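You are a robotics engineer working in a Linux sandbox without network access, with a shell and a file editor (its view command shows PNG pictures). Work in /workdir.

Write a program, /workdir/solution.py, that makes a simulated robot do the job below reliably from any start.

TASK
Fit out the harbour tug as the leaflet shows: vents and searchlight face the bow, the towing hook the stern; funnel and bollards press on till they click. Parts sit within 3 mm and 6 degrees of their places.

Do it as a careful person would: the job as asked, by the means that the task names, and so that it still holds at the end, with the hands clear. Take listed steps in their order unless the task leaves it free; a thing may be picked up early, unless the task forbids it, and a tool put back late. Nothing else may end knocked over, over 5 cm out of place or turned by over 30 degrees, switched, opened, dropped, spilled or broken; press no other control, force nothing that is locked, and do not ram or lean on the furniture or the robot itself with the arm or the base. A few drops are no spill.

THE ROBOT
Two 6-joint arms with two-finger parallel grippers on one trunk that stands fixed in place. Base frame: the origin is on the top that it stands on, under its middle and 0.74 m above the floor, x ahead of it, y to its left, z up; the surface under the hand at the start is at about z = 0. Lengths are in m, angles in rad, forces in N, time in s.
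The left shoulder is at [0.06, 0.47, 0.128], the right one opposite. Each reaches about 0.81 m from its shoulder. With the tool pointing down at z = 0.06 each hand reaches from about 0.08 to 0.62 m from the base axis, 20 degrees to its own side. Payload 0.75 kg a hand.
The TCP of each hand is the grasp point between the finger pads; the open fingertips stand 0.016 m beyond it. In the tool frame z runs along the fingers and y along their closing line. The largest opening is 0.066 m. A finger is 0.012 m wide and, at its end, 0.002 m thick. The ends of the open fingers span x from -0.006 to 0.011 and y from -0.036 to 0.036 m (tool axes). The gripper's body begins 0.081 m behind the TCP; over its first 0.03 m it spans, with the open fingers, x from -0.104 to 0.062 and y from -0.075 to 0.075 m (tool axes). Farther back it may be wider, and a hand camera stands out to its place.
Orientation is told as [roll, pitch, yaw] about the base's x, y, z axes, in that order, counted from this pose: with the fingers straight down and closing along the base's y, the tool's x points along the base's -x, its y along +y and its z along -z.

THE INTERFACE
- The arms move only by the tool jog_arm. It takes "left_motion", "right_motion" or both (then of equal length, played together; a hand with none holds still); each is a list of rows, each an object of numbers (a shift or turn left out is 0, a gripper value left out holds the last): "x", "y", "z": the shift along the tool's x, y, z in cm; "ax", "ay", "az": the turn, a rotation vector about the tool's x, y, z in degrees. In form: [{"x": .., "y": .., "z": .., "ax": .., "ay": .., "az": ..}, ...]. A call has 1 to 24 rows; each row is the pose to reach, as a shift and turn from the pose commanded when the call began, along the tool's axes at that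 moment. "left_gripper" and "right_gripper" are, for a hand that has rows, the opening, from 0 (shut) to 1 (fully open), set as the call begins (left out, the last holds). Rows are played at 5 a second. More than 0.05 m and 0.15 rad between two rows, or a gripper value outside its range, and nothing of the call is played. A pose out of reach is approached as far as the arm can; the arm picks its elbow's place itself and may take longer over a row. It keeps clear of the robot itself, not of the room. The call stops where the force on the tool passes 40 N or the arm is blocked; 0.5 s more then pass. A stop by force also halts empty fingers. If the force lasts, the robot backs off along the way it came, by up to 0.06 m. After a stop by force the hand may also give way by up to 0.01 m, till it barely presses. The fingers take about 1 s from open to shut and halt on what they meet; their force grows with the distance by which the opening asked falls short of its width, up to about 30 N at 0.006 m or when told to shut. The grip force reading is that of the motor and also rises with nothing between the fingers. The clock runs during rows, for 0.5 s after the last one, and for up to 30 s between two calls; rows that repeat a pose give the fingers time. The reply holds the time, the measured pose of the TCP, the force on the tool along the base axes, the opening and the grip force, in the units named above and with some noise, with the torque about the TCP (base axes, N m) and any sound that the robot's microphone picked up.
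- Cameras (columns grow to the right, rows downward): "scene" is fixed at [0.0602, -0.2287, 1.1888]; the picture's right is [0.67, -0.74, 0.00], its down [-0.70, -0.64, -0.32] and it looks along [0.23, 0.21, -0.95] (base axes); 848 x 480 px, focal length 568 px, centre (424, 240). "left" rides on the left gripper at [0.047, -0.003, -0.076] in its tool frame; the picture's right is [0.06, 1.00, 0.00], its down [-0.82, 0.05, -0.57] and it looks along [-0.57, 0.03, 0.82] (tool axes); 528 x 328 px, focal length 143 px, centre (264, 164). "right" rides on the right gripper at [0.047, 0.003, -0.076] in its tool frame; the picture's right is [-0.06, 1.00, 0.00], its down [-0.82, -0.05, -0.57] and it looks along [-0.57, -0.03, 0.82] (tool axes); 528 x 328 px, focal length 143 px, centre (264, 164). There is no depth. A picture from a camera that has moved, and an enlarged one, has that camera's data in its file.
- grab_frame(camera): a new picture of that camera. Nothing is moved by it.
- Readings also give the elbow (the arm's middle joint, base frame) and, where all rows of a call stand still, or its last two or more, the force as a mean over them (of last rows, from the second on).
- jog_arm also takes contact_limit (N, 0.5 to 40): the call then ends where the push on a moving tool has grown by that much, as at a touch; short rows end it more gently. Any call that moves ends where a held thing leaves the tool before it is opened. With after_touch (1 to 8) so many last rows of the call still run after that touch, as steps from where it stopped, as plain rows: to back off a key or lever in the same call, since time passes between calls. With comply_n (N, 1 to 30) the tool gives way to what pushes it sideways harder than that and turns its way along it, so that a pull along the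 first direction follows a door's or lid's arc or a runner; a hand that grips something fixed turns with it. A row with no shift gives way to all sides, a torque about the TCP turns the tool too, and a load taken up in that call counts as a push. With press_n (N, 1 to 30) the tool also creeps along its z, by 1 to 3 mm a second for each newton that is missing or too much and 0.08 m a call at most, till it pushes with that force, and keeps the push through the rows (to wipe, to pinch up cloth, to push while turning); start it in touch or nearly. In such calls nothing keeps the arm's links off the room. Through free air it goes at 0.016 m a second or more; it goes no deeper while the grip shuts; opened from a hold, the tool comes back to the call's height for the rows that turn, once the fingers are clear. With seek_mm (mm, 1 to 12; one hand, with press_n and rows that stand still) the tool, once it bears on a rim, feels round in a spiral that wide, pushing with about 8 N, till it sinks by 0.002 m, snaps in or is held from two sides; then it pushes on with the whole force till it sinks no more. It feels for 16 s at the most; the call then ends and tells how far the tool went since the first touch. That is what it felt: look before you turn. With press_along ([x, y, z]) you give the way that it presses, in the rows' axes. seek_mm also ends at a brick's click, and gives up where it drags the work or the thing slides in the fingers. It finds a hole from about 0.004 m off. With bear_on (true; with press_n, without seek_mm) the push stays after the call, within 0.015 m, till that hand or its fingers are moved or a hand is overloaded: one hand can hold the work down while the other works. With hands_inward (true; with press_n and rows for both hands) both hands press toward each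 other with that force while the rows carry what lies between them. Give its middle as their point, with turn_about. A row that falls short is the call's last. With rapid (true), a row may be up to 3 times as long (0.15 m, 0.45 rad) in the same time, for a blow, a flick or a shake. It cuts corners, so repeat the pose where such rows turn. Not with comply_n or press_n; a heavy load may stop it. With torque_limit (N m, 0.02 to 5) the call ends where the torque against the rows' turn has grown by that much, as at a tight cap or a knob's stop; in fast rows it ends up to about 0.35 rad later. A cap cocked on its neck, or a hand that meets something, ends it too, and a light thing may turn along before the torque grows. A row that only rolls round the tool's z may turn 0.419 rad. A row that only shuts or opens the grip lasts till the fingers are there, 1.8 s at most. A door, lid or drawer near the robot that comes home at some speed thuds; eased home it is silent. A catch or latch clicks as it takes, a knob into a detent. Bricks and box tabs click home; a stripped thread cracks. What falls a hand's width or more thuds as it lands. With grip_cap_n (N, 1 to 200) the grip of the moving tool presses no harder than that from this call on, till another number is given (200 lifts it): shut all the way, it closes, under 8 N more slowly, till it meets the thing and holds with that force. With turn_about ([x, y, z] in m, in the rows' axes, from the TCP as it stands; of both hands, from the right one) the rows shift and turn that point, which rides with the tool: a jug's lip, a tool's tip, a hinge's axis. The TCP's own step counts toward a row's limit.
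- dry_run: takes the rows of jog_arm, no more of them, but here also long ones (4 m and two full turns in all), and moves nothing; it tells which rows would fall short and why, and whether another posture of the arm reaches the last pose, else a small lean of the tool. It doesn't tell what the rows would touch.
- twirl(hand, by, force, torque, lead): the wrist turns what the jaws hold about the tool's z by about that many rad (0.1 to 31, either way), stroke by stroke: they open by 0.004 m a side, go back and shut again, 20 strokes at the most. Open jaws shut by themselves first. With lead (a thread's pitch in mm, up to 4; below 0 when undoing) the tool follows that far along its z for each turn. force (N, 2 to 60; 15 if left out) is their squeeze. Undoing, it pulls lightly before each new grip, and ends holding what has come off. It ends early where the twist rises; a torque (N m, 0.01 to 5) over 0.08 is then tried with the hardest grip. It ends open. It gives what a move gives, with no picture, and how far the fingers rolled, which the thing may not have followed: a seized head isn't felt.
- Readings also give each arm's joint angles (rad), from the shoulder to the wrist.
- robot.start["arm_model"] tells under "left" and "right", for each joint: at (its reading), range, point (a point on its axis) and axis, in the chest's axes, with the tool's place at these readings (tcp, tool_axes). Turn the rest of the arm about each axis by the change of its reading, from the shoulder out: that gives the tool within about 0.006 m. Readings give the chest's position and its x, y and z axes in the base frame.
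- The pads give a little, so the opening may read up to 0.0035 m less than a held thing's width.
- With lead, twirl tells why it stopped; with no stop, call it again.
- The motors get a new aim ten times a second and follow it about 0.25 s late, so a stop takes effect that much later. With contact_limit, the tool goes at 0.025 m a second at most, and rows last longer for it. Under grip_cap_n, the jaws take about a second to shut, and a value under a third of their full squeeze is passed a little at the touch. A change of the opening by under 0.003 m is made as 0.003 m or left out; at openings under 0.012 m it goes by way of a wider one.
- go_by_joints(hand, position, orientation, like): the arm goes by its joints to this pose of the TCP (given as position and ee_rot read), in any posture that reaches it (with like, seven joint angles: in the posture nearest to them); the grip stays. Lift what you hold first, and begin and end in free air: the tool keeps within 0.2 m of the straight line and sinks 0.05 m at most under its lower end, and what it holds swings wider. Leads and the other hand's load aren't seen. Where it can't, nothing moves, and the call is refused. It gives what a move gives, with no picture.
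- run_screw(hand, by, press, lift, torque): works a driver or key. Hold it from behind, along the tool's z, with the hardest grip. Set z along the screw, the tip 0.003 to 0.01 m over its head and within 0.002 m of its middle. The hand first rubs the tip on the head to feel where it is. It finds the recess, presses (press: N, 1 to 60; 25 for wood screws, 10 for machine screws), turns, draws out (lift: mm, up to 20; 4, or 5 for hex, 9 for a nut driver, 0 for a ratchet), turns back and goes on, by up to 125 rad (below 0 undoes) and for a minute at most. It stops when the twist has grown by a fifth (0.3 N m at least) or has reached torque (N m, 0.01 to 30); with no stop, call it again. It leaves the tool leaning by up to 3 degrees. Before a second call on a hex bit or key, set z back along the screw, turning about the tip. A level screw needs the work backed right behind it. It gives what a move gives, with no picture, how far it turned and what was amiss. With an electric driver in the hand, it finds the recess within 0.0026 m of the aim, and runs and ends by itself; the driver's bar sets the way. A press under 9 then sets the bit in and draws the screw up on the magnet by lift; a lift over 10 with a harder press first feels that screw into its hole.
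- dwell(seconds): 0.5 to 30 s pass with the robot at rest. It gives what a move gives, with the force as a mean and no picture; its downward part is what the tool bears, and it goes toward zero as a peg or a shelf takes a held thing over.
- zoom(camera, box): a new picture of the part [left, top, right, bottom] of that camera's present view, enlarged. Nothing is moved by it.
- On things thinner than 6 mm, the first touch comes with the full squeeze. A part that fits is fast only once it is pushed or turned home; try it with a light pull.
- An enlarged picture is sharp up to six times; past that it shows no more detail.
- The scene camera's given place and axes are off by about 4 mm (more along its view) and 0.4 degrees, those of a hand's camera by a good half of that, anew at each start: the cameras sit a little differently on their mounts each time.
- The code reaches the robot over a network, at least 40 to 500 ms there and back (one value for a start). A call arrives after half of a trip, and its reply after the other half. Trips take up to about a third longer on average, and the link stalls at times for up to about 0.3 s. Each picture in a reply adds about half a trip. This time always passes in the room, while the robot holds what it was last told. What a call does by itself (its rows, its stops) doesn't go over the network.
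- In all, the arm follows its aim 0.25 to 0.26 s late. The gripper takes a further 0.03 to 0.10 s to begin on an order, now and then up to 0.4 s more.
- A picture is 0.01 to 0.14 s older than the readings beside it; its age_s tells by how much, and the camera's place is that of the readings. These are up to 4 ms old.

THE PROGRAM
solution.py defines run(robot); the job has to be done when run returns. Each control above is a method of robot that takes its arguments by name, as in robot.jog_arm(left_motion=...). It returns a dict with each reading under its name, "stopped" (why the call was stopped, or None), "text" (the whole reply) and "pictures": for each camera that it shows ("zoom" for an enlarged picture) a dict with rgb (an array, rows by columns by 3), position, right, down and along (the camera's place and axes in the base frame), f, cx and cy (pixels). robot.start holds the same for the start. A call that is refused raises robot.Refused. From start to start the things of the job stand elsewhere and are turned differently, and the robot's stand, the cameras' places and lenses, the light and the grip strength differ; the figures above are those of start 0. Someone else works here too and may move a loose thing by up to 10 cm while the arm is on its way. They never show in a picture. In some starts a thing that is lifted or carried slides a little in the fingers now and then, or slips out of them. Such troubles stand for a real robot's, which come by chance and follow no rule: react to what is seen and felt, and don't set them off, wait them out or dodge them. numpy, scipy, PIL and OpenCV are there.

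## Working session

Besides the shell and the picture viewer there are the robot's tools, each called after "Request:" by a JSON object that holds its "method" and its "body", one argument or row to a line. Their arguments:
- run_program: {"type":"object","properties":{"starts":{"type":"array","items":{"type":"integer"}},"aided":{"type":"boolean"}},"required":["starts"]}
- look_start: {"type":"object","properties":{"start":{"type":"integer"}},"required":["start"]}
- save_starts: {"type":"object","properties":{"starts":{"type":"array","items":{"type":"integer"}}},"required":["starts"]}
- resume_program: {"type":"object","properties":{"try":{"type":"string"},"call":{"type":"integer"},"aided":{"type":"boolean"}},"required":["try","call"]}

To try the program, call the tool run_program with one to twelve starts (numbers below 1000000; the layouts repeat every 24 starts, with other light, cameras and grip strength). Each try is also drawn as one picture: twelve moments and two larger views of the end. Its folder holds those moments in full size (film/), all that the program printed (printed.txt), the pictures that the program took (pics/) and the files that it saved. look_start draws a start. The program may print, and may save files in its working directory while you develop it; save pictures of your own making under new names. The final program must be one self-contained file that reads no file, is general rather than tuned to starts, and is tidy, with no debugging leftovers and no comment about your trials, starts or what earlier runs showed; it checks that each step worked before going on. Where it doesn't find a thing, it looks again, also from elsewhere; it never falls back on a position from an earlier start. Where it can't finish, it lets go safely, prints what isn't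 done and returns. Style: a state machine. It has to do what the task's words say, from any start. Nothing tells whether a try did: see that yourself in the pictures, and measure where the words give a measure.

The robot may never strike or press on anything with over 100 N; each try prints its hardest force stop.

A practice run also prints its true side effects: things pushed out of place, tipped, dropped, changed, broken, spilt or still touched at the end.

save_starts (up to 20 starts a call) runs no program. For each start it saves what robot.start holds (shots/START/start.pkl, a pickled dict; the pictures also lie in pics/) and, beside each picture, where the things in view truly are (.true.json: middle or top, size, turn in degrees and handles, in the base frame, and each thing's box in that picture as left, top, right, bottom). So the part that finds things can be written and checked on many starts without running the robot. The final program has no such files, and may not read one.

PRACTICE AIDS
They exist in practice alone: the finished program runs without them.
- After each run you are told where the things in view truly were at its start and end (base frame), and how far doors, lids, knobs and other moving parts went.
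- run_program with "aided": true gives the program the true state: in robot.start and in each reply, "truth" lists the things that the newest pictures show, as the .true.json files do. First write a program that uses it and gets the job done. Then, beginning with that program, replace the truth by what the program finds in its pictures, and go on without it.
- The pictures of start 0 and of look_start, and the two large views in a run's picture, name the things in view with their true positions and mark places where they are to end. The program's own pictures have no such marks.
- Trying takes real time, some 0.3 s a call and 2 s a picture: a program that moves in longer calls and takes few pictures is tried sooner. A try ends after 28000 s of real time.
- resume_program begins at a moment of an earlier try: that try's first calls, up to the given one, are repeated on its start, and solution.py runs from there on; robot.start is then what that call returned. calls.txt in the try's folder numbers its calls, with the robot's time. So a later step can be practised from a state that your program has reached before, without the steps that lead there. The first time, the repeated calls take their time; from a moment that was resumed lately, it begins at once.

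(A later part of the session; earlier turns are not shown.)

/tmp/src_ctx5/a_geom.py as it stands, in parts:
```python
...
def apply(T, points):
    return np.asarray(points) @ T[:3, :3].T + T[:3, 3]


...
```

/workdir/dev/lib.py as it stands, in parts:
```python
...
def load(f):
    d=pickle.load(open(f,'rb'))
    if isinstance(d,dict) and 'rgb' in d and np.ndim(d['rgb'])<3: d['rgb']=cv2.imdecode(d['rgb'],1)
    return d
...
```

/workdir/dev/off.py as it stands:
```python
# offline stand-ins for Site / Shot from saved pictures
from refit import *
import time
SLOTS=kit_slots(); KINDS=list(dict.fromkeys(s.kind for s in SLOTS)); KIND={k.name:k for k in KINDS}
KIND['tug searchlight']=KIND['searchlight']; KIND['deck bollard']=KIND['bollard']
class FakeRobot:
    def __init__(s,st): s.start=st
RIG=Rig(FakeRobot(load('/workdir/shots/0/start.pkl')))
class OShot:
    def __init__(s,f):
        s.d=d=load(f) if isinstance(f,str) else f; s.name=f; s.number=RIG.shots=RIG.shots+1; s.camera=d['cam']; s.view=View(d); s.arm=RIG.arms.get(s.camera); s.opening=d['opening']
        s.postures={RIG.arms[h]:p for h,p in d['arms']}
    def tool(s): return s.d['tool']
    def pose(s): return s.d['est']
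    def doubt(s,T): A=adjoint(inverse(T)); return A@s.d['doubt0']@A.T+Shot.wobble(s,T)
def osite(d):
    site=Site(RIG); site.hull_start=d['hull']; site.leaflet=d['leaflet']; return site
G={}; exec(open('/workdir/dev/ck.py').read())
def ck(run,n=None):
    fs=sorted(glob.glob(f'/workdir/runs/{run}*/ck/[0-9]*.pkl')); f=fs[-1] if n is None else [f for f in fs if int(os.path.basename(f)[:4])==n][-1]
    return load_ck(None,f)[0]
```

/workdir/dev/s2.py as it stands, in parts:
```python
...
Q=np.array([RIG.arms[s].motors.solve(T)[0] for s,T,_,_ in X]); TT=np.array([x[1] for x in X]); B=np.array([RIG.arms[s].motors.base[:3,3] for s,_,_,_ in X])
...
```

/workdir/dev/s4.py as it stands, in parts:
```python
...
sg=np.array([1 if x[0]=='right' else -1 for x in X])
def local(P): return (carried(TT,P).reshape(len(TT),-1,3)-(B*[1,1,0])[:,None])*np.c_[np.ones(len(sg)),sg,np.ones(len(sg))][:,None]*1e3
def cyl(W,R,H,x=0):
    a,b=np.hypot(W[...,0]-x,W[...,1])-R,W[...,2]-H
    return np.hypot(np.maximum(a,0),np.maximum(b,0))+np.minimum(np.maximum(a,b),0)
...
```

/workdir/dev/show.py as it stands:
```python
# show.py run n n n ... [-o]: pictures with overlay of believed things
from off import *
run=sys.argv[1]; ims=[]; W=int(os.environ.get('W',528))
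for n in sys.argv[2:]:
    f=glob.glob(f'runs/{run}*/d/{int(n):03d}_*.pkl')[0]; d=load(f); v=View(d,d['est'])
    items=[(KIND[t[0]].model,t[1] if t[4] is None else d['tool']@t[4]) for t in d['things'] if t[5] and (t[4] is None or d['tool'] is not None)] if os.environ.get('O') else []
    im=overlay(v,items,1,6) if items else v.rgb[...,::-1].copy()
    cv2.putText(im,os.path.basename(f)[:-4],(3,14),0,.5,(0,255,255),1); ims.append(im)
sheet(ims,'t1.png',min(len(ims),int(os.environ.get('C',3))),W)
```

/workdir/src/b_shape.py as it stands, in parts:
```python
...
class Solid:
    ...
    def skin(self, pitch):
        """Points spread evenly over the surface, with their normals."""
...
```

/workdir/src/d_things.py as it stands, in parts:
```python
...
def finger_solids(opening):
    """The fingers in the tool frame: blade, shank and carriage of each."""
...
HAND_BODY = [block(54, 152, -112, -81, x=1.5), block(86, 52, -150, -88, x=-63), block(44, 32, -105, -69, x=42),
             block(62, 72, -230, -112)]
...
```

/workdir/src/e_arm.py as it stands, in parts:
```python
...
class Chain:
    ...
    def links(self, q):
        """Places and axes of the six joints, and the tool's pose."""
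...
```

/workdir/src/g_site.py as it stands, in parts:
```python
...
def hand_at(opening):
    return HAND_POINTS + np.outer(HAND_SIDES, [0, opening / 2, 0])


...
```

```bash
cd /workdir; cat > dev/s5.py <<'E'
exec(open('dev/s4.py').read().split("zs=np.array")[0])
sols=HAND_BODY+finger_solids(.066)[:3]; Ws=[]
for k,s in enumerate(sols):
    P=np.r_[s.skin(.014)[0],s.corners]
    if k>3: P=np.r_[P,P*[1,-1,1]]
    Ws.append(np.float32(local(P)))
def dist(p): return np.array([cyl(W,p[0],p[1]).min(1) for W in Ws])
d=dist([105,75]); dm=d.min(0)
for k in range(7):
    m=d.argmin(0)==k; print(k,m.sum(),'fail',np.percentile(dm[m&(y==1)],[10,50,90,100]).round(1) if (m&(y==1)).any() else '','pass',np.percentile(dm[m&(y==0)],[0,2,10]).round(1))
bad=np.nonzero((y==1)&(dm>16))[0]; print(len(bad))
np.set_printoptions(precision=2,suppress=True,linewidth=200)
for i in bad[np.argsort(-dm[bad])][:25]: print(round(dm[i]),Q[i],(TT[i,:3,3]-B[i]*[1,1,0])*[1,sg[i],1],TT[i,:3,2]*[1,sg[i],1],short[i])
E
python3 dev/s5.py
```

```text
0 118 fail [-1.2  5.9  8.7 10.2] pass [-4.3  3.6 15.2]
1 263 fail [-2.7  6.9 26.  56.1] pass [ 0.9  3.9 11.1]
2 412 fail [-5.4  0.9  8.5 54.4] pass [-2.   3.  15.4]
3 2 fail  pass [27.3 28.2 31.7]
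4 1297 fail [ 1.6  7.  12.7 50.4] pass [1.1 6.  9.2]
5 599 fail [ 3.3  8.7 13.4 21.2] pass [ 1.8  6.5 11.4]
6 602 fail [-0.2  4.6  9.5 52.2] pass [-0.4  5.3 14.5]
33
56 [ 1.61 -0.57  2.61 -0.56  1.77 -1.04] [0.1  0.05 0.15] [ 0.54 -0.53 -0.65] 0.007
55 [-0.41 -0.63  2.64  0.64  1.85  0.94] [0.07 0.09 0.16] [-0.3   0.76 -0.58] 0.011
54 [ 1.96 -0.65  2.72 -0.78  1.69  2.  ] [0.11 0.09 0.15] [ 0.81 -0.15 -0.56] 0.007
52 [ 0.59 -0.77  2.77  1.03  1.44  2.57] [-0.02  0.19  0.15] [-0.55  0.65 -0.52] 0.011
50 [ 0.54 -0.52  2.62  0.57  1.77 -1.94] [-0.02  0.11  0.14] [-0.78  0.15 -0.61] 0.005
47 [ 1.44 -0.76  2.72 -0.76  1.77 -0.47] [0.14 0.   0.16] [ 0.61 -0.54 -0.58] 0.013
42 [ 0.03 -0.77  2.7   0.67  1.75  2.26] [0.02 0.12 0.15] [-0.45  0.6  -0.66] 0.004
41 [ 1.44 -0.79  2.7  -0.64  1.63 -0.68] [0.12 0.03 0.14] [ 0.55 -0.4  -0.74] 0.005
35 [ 2.13 -0.75  2.72 -0.63  1.61  2.16] [0.08 0.1  0.13] [ 0.69  0.01 -0.72] 0.007
32 [-0.16 -0.47  2.65  0.62  1.8   1.23] [0.05 0.11 0.15] [-0.53  0.66 -0.53] 0.006
28 [-0.32 -0.78  2.71  0.64  1.6   2.3 ] [0.08 0.1  0.13] [-0.11  0.66 -0.74] 0.011
26 [-0.2  -0.5   2.76 -0.    0.72  2.92] [ 0.17 -0.03  0.03] [ 0.15 -0.03 -0.99] 0.007
26 [ 1.51 -0.46  2.64 -0.46  1.55 -1.14] [0.09 0.06 0.1 ] [ 0.42 -0.52 -0.75] 0.012
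24 [ 0.06 -0.43  2.74  0.02  0.7  -2.94] [0.18 0.01 0.03] [ 0.13  0.02 -0.99] 0.004
24 [ 1.46 -0.48  2.71 -0.71  1.62 -0.06] [0.13 0.04 0.12] [ 0.59 -0.57 -0.57] 0.006
23 [ 0.48 -0.65  2.8   0.59  0.87  2.52] [0.1  0.15 0.06] [-0.02  0.47 -0.88] 0.012
23 [-1.18 -0.58  2.72  0.72  1.67  0.67] [0.14 0.01 0.14] [ 0.42  0.7  -0.57] 0.006
22 [-0.   -0.61  2.78 -0.19  0.66 -2.82] [ 0.19 -0.02  0.05] [ 0.31 -0.11 -0.94] 0.004
22 [-0.09 -0.47  2.76  0.58  1.02  2.29] [0.13 0.08 0.05] [-0.04  0.47 -0.88] 0.011
21 [ 0.3  -0.6   2.75  0.08  0.94  2.91] [0.13 0.05 0.05] [ 0.04  0.08 -1.  ] 0.011
21 [-0.31 -0.73  2.8   0.9   1.57  0.7 ] [0.09 0.13 0.14] [-0.04  0.83 -0.55] 0.009
20 [-0.08 -0.54  2.79 -0.12  0.79 -2.81] [ 0.15 -0.03  0.03] [ 0.11 -0.1  -0.99] 0.012
20 [ 2.03 -0.38  2.65 -0.53  1.53  2.05] [0.06 0.11 0.1 ] [ 0.69 -0.25 -0.68] 0.006
19 [ 0.87 -0.8   2.68 -0.51  1.51  2.41] [ 0.12 -0.01  0.12] [ 0.23 -0.47 -0.85] 0.006
17 [ 0.05 -0.37  2.73  0.34  0.77  2.64] [0.16 0.06 0.02] [ 0.03  0.23 -0.97] 0.004
```

```bash
cd /workdir; O=1 python3 dev/show.py 022_start4 268 155 187 229 242 243; cp t1.png t2.png; O=1 python3 dev/show.py 022_start0 174 176 179; python3 -c "
import cv2,numpy as np
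cv2.imwrite('t1.png',np.vstack([cv2.imread('t2.png'),cv2.imread('t1.png')]))"
```

```text
(no output)
```

View /workdir/t1.png

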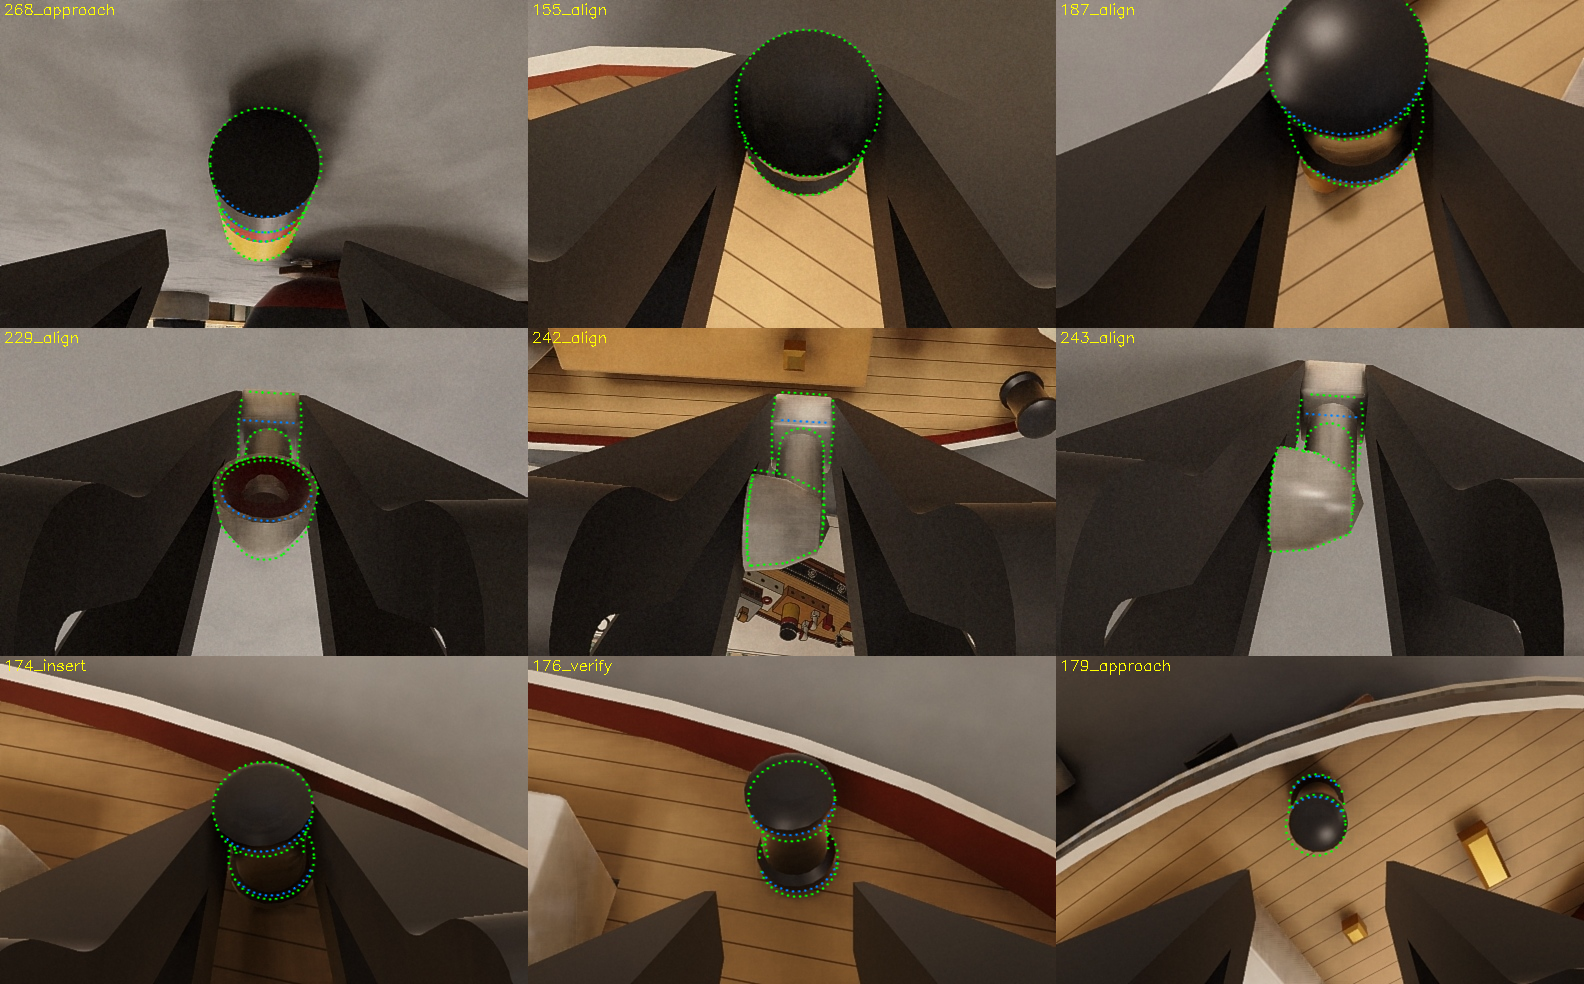

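```bash
cd /workdir; cat > dev/s6.py <<'E'
from off import *
M=pickle.load(open(f'runs/022_start3/moves.pkl','rb'))
def room(arm,T,o):
    p=apply(T,hand_at(o))-arm.motors.base[:3,3]*[1,1,0]; a,b=np.hypot(p[:,0],p[:,1])-.105,p[:,2]-.075
    return (np.hypot(np.maximum(a,0),np.maximum(b,0))+np.minimum(np.maximum(a,b),0)).min()*1e3
for m in M:
    if m['stopped']:
        arm=RIG.arms[m['side']]; T=arm.motors.pose(m['q']); print(round(m['t']),[round(room(arm,T,o)) for o in (.027,.039,.066)],[round(room(arm,arm.motors.pose(m['path'][-1]),o)) for o in (.027,.039,.066)])
E
python3 dev/s6.py; sed -n 95,180p src/d_things.py; grep -n "def refine" -A62 src/c_view.py
```

```text
282 [7, 7, 7] [9, 9, 9]
296 [11, 11, 11] [15, 15, 15]
560 [11, 7, -3] [-1, -6, -13]
568 [15, 10, 1] [10, 6, -2]
576 [12, 9, 3] [9, 5, -3]
584 [14, 10, 1] [10, 6, -2]
594 [14, 9, -1] [7, 2, -8]
604 [7, 3, -6] [-1, -3, -11]
614 [8, 3, -6] [0, -5, -12]
618 [13, 11, 5] [11, 8, 1]
627 [15, 12, 6] [9, 6, 1]
631 [17, 12, 1] [9, 4, -4]


def engine_casing(length=92, width=58, height=36, rounding=1.2, funnel=20, vent=-24, vent_side=18, port=25, pitch=23):
    return Model([block(length, width, 0, height, "ochre", rounding), pin(14, height, 10, funnel)]
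                 + [stud(6, 6, height, 8, vent, side * vent_side) for side in (1, -1)],
                 portholes(width, np.arange(-1.5, 2) * pitch, port, 7.2))


def deckhouse(length=92, width=58, height=42, rounding=1.3, tenon=16, tenon_length=24, tenon_width=28, buoy=-28,
              outside=18.7, inside=9.7, port=29.7, pitch=30.6):
    return Model([block(length, width, 0, height, "white", rounding),
                  stud(tenon_length, tenon_width, height, 8, tenon, colour="wood"),
                  turned([(height, outside), (height + 3, outside)], None, buoy)],
                 portholes(width, np.arange(-1, 2) * pitch, port, 7.8) + [drawn_lines(oval(height + 3, inside, x=buoy), UP)])


def wheelhouse(length=44, width=46, height=34, rounding=1.2, tenon_length=24, tenon_width=28, sill=14.3, lintel=27,
               post=3.7):
    panes = [drawn_lines([rot_z(k * np.pi / 2) @ [across / 2, side * (along / 2 - post), z]
                          for side, z in ((1, sill), (1, lintel), (-1, lintel), (-1, sill))],
                         rot_z(k * np.pi / 2)[:, 0], crease=0.5)
             for k, (across, along) in enumerate([(length, width), (width, length)] * 2)]
    return Model([block(length, width, 0, height, "brown", rounding),
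                  stud(tenon_length, tenon_width, height, 5, colour="wood")], panes)


def wheelhouse_roof(length=50, width=54, height=11, rounding=2):
    return Model([block(length, width, 0, height, "pale", rounding), stud(6, 6, height)])


def searchlight(foot=13, height=12, diameter=15, drum=15.2, axle=19.5, lens=13):
    ends = [(-drum / 2, diameter - 2), (1 - drum / 2, diameter), (drum / 2 - 1, diameter), (drum / 2, diameter - 2)]
    return Model([block(foot, foot, 0, height, "brass", 0.6), turned(ends, "brass", place=along_x(axle), crease=0.3),
                  turned([(drum / 2 - 1, lens), (drum / 2 + 0.5, lens)], "white", place=along_x(axle))])


def mast(foot=18, height=16, thick=7.5, thin=5.5, yard=101.7, yard_length=44, spar=2.7, ball=7.6, top=131):
    round_off = [(top + ball / 2 * (np.sin(a) - 1), ball * np.cos(a)) for a in np.linspace(-1.3, 1.3, 5)]
    return Model([block(foot, foot, 0, height, "white", 1),
                  turned([(height, thick), (top - 0.8 * ball, thin)], "pine", sides=12, crease=0),
                  turned([(-yard_length / 2, spar), (yard_length / 2, spar)], "pine", place=along_y(yard), sides=12, crease=0),
                  turned(round_off, "brass", sides=12, crease=0)])


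def anchor_winch(length=22, width=32, height=11, rounding=1, axle=19.5, cheek=18.1, outer=14, inner=11, drum=12):
    return Model([block(length, width, 0, height, "fir", rounding),
                  turned([(-inner, drum), (inner, drum)], "rope", place=along_y(axle))]
                 + [turned([(side * inner, cheek), (side * outer, cheek)], "fir", place=along_y(axle), crease=0.3)
                    for side in (1, -1)])


def towing_post(side=14, height=27.3, rounding=1.5, arm=20, thick=4.2, elbow=-13.5, tip=-15.2, tip_height=28.3):
    rise = frame([elbow * MM, 0, arm * MM], rot_y(np.arctan2(tip - elbow, tip_height - arm)))
    return Model([block(side, side, 0, height, "red", rounding),
                  turned([(elbow - 1, thick), (-side / 2, thick)], "red", place=along_x(arm), sides=10, crease=0),
                  turned([(0, thick), (np.hypot(tip - elbow, tip_height - arm), thick)], "red", place=rise, sides=10, crease=0)])


def lifeboat(length=56, width=25.3, chock=36, chock_width=18, keel=11, keel_length=45, keel_width=19, bilge=15.3,
             bilge_length=52.2, bilge_width=24.2, sheer=22, ridge=26, ridge_length=36, ridge_width=4, fullness=0.8):
    def lofted(*rings):
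        a = np.arange(24) * np.pi / 12
        x, y = np.cos(a) / 2, np.sign(np.sin(a)) * np.abs(np.sin(a)) ** fullness / 2
        return [np.c_[x * long, y * wide, np.full(24, z)] for z, long, wide in rings]
    gunwale = (sheer, length, width)
    return Model([block(chock, chock_width, 0, keel, "brown", 0.8),
                  Solid(lofted((keel, keel_length, keel_width), (bilge, bilge_length, bilge_width), gunwale), "rust", crease=0),
                  Solid(lofted(gunwale, (ridge, ridge_length, ridge_width)), "cream", crease=0)])


def funnel(diameter=32, band=34, band_top=46, height=62, bore=14.6):
    bands = ((0, band, "yellow"), (band, band_top, "red"), (band_top, height, "black"))
    return Model([turned([(low, diameter), (high, diameter)], colour, sides=28) for low, high, colour in bands],
                 [drawn_lines(oval(0, bore), -UP, crease=0.5)])


def cowl_vent(foot=13, height=12, neck=9.4, axle=34.1, back=-4.2, front=8, narrow=9.9, belly=15.6, mouth=17, throat=14.7):
    cowl = [(back, narrow), ((back + front) / 2, belly), (front, mouth)]
    return Model([block(foot, foot, 0, height, "white", 1), turned([(height, neck), (axle, neck)], "white", sides=14, crease=0),
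                  turned(cowl, "white", place=along_x(axle), crease=0),
                  turned([(front - 0.5, throat), (front + 0.1, throat)], "maroon", place=along_x(axle))])


def bollard(diameter=15, flange=2, foot=3.4, shaft=11.5, neck=16, brim=18.3, brim_top=20.1, height=21.9, cap=14.6, crown=9.5, bore=6.6):
    return Model([turned([(0, diameter), (flange, diameter), (foot, shaft)], "black", sides=24, crease=0.7),
                  turned([(foot, shaft), (neck, shaft)], "black", sides=24, seams=(0, 1)),
152:def refine(model, views, start, cov, reaches=(8, 4, 3), step=4.0, prior=None):
153-    """Draws a model's edges onto those of the pictures; cov is the doubt about the prior pose."""
154-    T, prior = start, start if prior is None else prior
155-    stiffness = np.linalg.inv(cov)
156-    fit = Fit(T, cov)
157-    for reach in reaches:
158-        traces = [(view, view.outline(model, T, step)) for view in views]
159-        traces = [(view, trace) for view, trace in traces if len(trace.at) > 3]
160-        if not traces:
161-            return Fit(T, cov)
162-        found = [view.crossings(trace, max(reach, 3)) for view, trace in traces]
163-        offset, strength = (np.concatenate(part) for part in zip(*found))
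164-        J = np.concatenate([view.jacobian(trace) for view, trace in traces])
165-        weight = np.concatenate([trace.weight for _, trace in traces])
166-        away, twist = to_twist(inverse(prior) @ T), np.zeros(6)
167-        for width in np.geomspace(reach / 2, max(reach / 5, 0.7), 6):
168-            likely = strength * np.exp(-0.5 * ((offset - (J @ twist)[:, None]) / width) ** 2)
169-            total = likely.sum(1)
170-            aim = (likely * offset).sum(1) / np.maximum(total, 1e-9)
171-            trust = weight * total / (total + 0.2) * min(1, step / 12) / width ** 2
172-            info = (J.T * trust) @ J
173-            twist = np.linalg.solve(info + stiffness, (J.T * trust) @ aim - stiffness @ away)
174-        T = T @ from_twist(twist)
175-        near = (strength * np.exp(-0.5 * ((offset - (J @ twist)[:, None]) / 1.2) ** 2)).max(1)
176-        fit = Fit(T, np.linalg.inv(info + stiffness), weight @ near / weight.sum(), len(weight), info)
177-    return fit
178-
179-
180-def guesses(model, view, T, cov, budget=6000, keep=3):
181-    """The poses, within the doubt about T, at which the model's edges meet most of the picture's."""
182-    trace = view.outline(model, T, 4.0)
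183-    if len(trace.at) > 160:
184-        trace = view.outline(model, T, len(trace.at) / 35)
185-    if len(trace.at) < 8:
186-        return [], 0.0
187-    root = np.linalg.cholesky(cov)
188-    pull = view.jacobian(trace) @ root
189-    power, ways = np.linalg.eigh(pull.T @ pull / len(pull))
190-    sways, ways = np.sqrt(np.maximum(power[:1:-1], 1e-9)), root @ ways[:, :1:-1]
191-    step = 2.0
192-    while np.prod(2 * (3 * sways // step) + 1) > 2 * budget:
193-        step *= 1.2
194-    grid = np.stack(np.meshgrid(*[np.arange(-(3 * s // step), 3 * s // step + 1) * step / s for s in sways]), -1)
195-    grid = grid.reshape(-1, len(sways))
196-    grid = grid[np.linalg.norm(grid, axis=1) < 3.3]
197-    twists = grid @ ways.T
198-    moves = frames(twists[:, :3], Rotation.from_rotvec(twists[:, 3:]).as_matrix())
199-    scores = view.edge_scores(trace, trace.local @ moves @ inverse(trace.local), 2 * int(0.8 * step + 0.5) + 1)
200-    scores = scores - 0.006 * (grid ** 2).sum(1)
201-    found = []
202-    while len(found) < keep and scores.max() > (0.8 * found[0][0] if found else -1):
203-        k = scores.argmax()
204-        found.append((scores[k], T @ moves[k]))
205-        scores[np.linalg.norm((grid - grid[k]) * sways, axis=1) < 2.5 * step] = -2
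206-    return [(score, pose) for score, pose in found], step
207-
208-
209-def locate(model, view, T, cov, step=4.0, budget=6000):
210-    """Fits a model near the pose T, searching as widely as the doubt about it asks."""
211-    found, coarse = guesses(model, view, T, cov, budget)
212-    reaches = [int(reach) for reach in np.geomspace(max(2.5 * coarse, 6), 3, 3 + (coarse > 3))]
213-    fits = [refine(model, [view], pose, cov, reaches, step, T) for _, pose in found]
214-    return max(fits, key=lambda fit: fit.support, default=Fit(T, cov))
```

```bash
cd /workdir; cat > dev/m4.py <<'E'
from off import *
out=[]
for f in sorted(glob.glob(f'runs/{sys.argv[1]}*/moves.pkl')):
    M=pickle.load(open(f,'rb'))
    for a,m,n in zip(M,M[1:],M[2:]):
        if m['state']=='pick' and not m['load'] and (n['load'] or n['state']!='pick'):
            ch=RIG.arms[m['side']].motors; T=ch.pose(m['q']); pl=ch.links(m['q'])[0]
            out.append((np.hypot(*(T[:3,3]-pl[0])[:2]),apply(T,hand_at(.03))[:,2].min()*1e3,m['force'][2],np.hypot(*m['force'][:2]),a['force'][2],(T[2,3]-ch.pose(m['path'][-1])[2,3])*1e3))
np.set_printoptions(precision=2,suppress=True,linewidth=200)
print(np.array(sorted(out)))
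E
python3 dev/m4.py 022
```

```text
[[ 0.14 39.5   6.4   0.5   5.   14.79]
 [ 0.14 51.77  0.6   8.01 -0.9  29.25]
 [ 0.14 28.15  5.5   2.28 -6.9  10.54]
 [ 0.14 42.4   5.6   1.5  -0.8  18.32]
 [ 0.21 27.01  5.9   2.55 -3.9  16.54]
 [ 0.22  8.62  5.9   2.15  6.3   6.38]
 [ 0.24  4.18  5.1   1.43  4.4   0.59]
 [ 0.24 44.64 -6.4   1.   11.1  -0.82]
 [ 0.25  3.98 -5.4   7.21 -2.5   1.03]
 [ 0.25  2.81  5.5   2.56  5.3   0.39]
 [ 0.25  4.85  2.1   4.12  4.9   1.01]
 [ 0.25 19.57  6.    1.84  5.6   2.29]
 [ 0.26 -4.88  5.4   1.66  4.9  -0.9 ]
 [ 0.26 13.46  5.3   1.22  4.6   0.06]
 [ 0.28  0.72  4.5   1.    4.7  -0.53]
 [ 0.28  8.23  4.7   2.11  4.9  -0.32]
 [ 0.28 12.7   4.    1.22  5.4  -0.61]
 [ 0.3   5.65  5.3   1.94  5.1   0.11]
 [ 0.3  18.86  5.2   3.1   4.5  -0.7 ]
 [ 0.31  4.41 -3.9   0.63  3.3  -0.73]
 [ 0.32 18.77  4.3   2.69  4.2   2.31]
 [ 0.33  5.52  2.4   7.2   2.6  -0.76]
 [ 0.33  3.75  3.1   5.37  2.7   1.03]
 [ 0.33  5.71  4.5   1.63  5.    1.67]
 [ 0.34  1.12  4.5   4.55  3.    1.67]
 [ 0.34 11.62  3.6   1.3   2.8   0.52]
 [ 0.34 10.18  5.1   1.58  5.6   0.28]
 [ 0.34 12.88  5.6   1.2   4.6   0.21]
 [ 0.37 26.94  4.2   2.47  4.1   0.36]
 [ 0.37 11.05  5.    2.78  4.3  -0.88]
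 [ 0.39 14.8   5.    3.59  4.6   0.94]
 [ 0.4  -1.09  8.3   2.59  3.5   0.2 ]
 [ 0.41 15.    3.6   3.08  4.5   0.53]
 [ 0.41 25.56  4.6   1.2   4.1   0.43]
 [ 0.43 13.81  4.2   3.16  4.7   0.68]
 [ 0.44  5.19  4.    8.06  4.2  -0.15]
 [ 0.44  4.94  4.    3.4   4.6  -0.51]
 [ 0.45 73.9  -7.    0.85  4.7   0.17]
 [ 0.45  7.68  3.4   0.7   3.8   3.48]
 [ 0.46  2.71  4.6   4.16  3.4   1.92]
 [ 0.47 -0.76  4.9   2.73  3.5   0.32]
 [ 0.48  4.14  1.5   0.36  0.1   0.36]
 [ 0.48 13.06  5.2   1.92  5.3  -0.61]
 [ 0.49 72.62  5.1   3.34  4.4  -1.14]
 [ 0.52 -4.47  3.4   2.    3.5  -0.69]
 [ 0.52 -4.81  4.2   4.14  3.6  -0.83]
 [ 0.52 -4.43  2.1  17.71  4.4  -0.53]
 [ 0.52 -5.01  4.1   2.14  3.7  -1.06]
 [ 0.52 -4.68  4.2   1.43  3.6  -0.81]
 [ 0.52 12.5   3.6   2.28  3.9   1.03]
 [ 0.52 -4.81  3.5   0.61  4.   -0.87]
 [ 0.52 20.1   4.2   3.04  4.8  -0.08]
 [ 0.53 21.69  4.3   1.65  3.1   0.54]
 [ 0.55 18.09  4.7   1.4   4.2   0.09]
 [ 0.58 13.15  3.6   1.87  4.5  -0.38]
 [ 0.58 -2.2   3.6   3.58 -7.4  -1.15]
 [ 0.58  4.39  2.5  11.86  2.1   1.65]
 [ 0.59 35.48 -1.2  27.06  1.7   0.16]]
```

```bash
cd /workdir && ls && wc -l src/*.py
```

```text
dev
m1.png
pics
runs
shots
solution.py
src
start0
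t1.png
t2.png
t3.png
t_leaf.png
t_mos.png
   113 src/a_geom.py
   192 src/b_shape.py
   214 src/c_view.py
   217 src/d_things.py
   128 src/d_with_kit.py
   232 src/e_arm.py
   127 src/f_rig.py
   267 src/g_site.py
    72 src/h_moves.py
   265 src/i_find.py
   372 src/j_plan.py
   174 src/k_hand.py
   288 src/l_job.py
  2661 total
```

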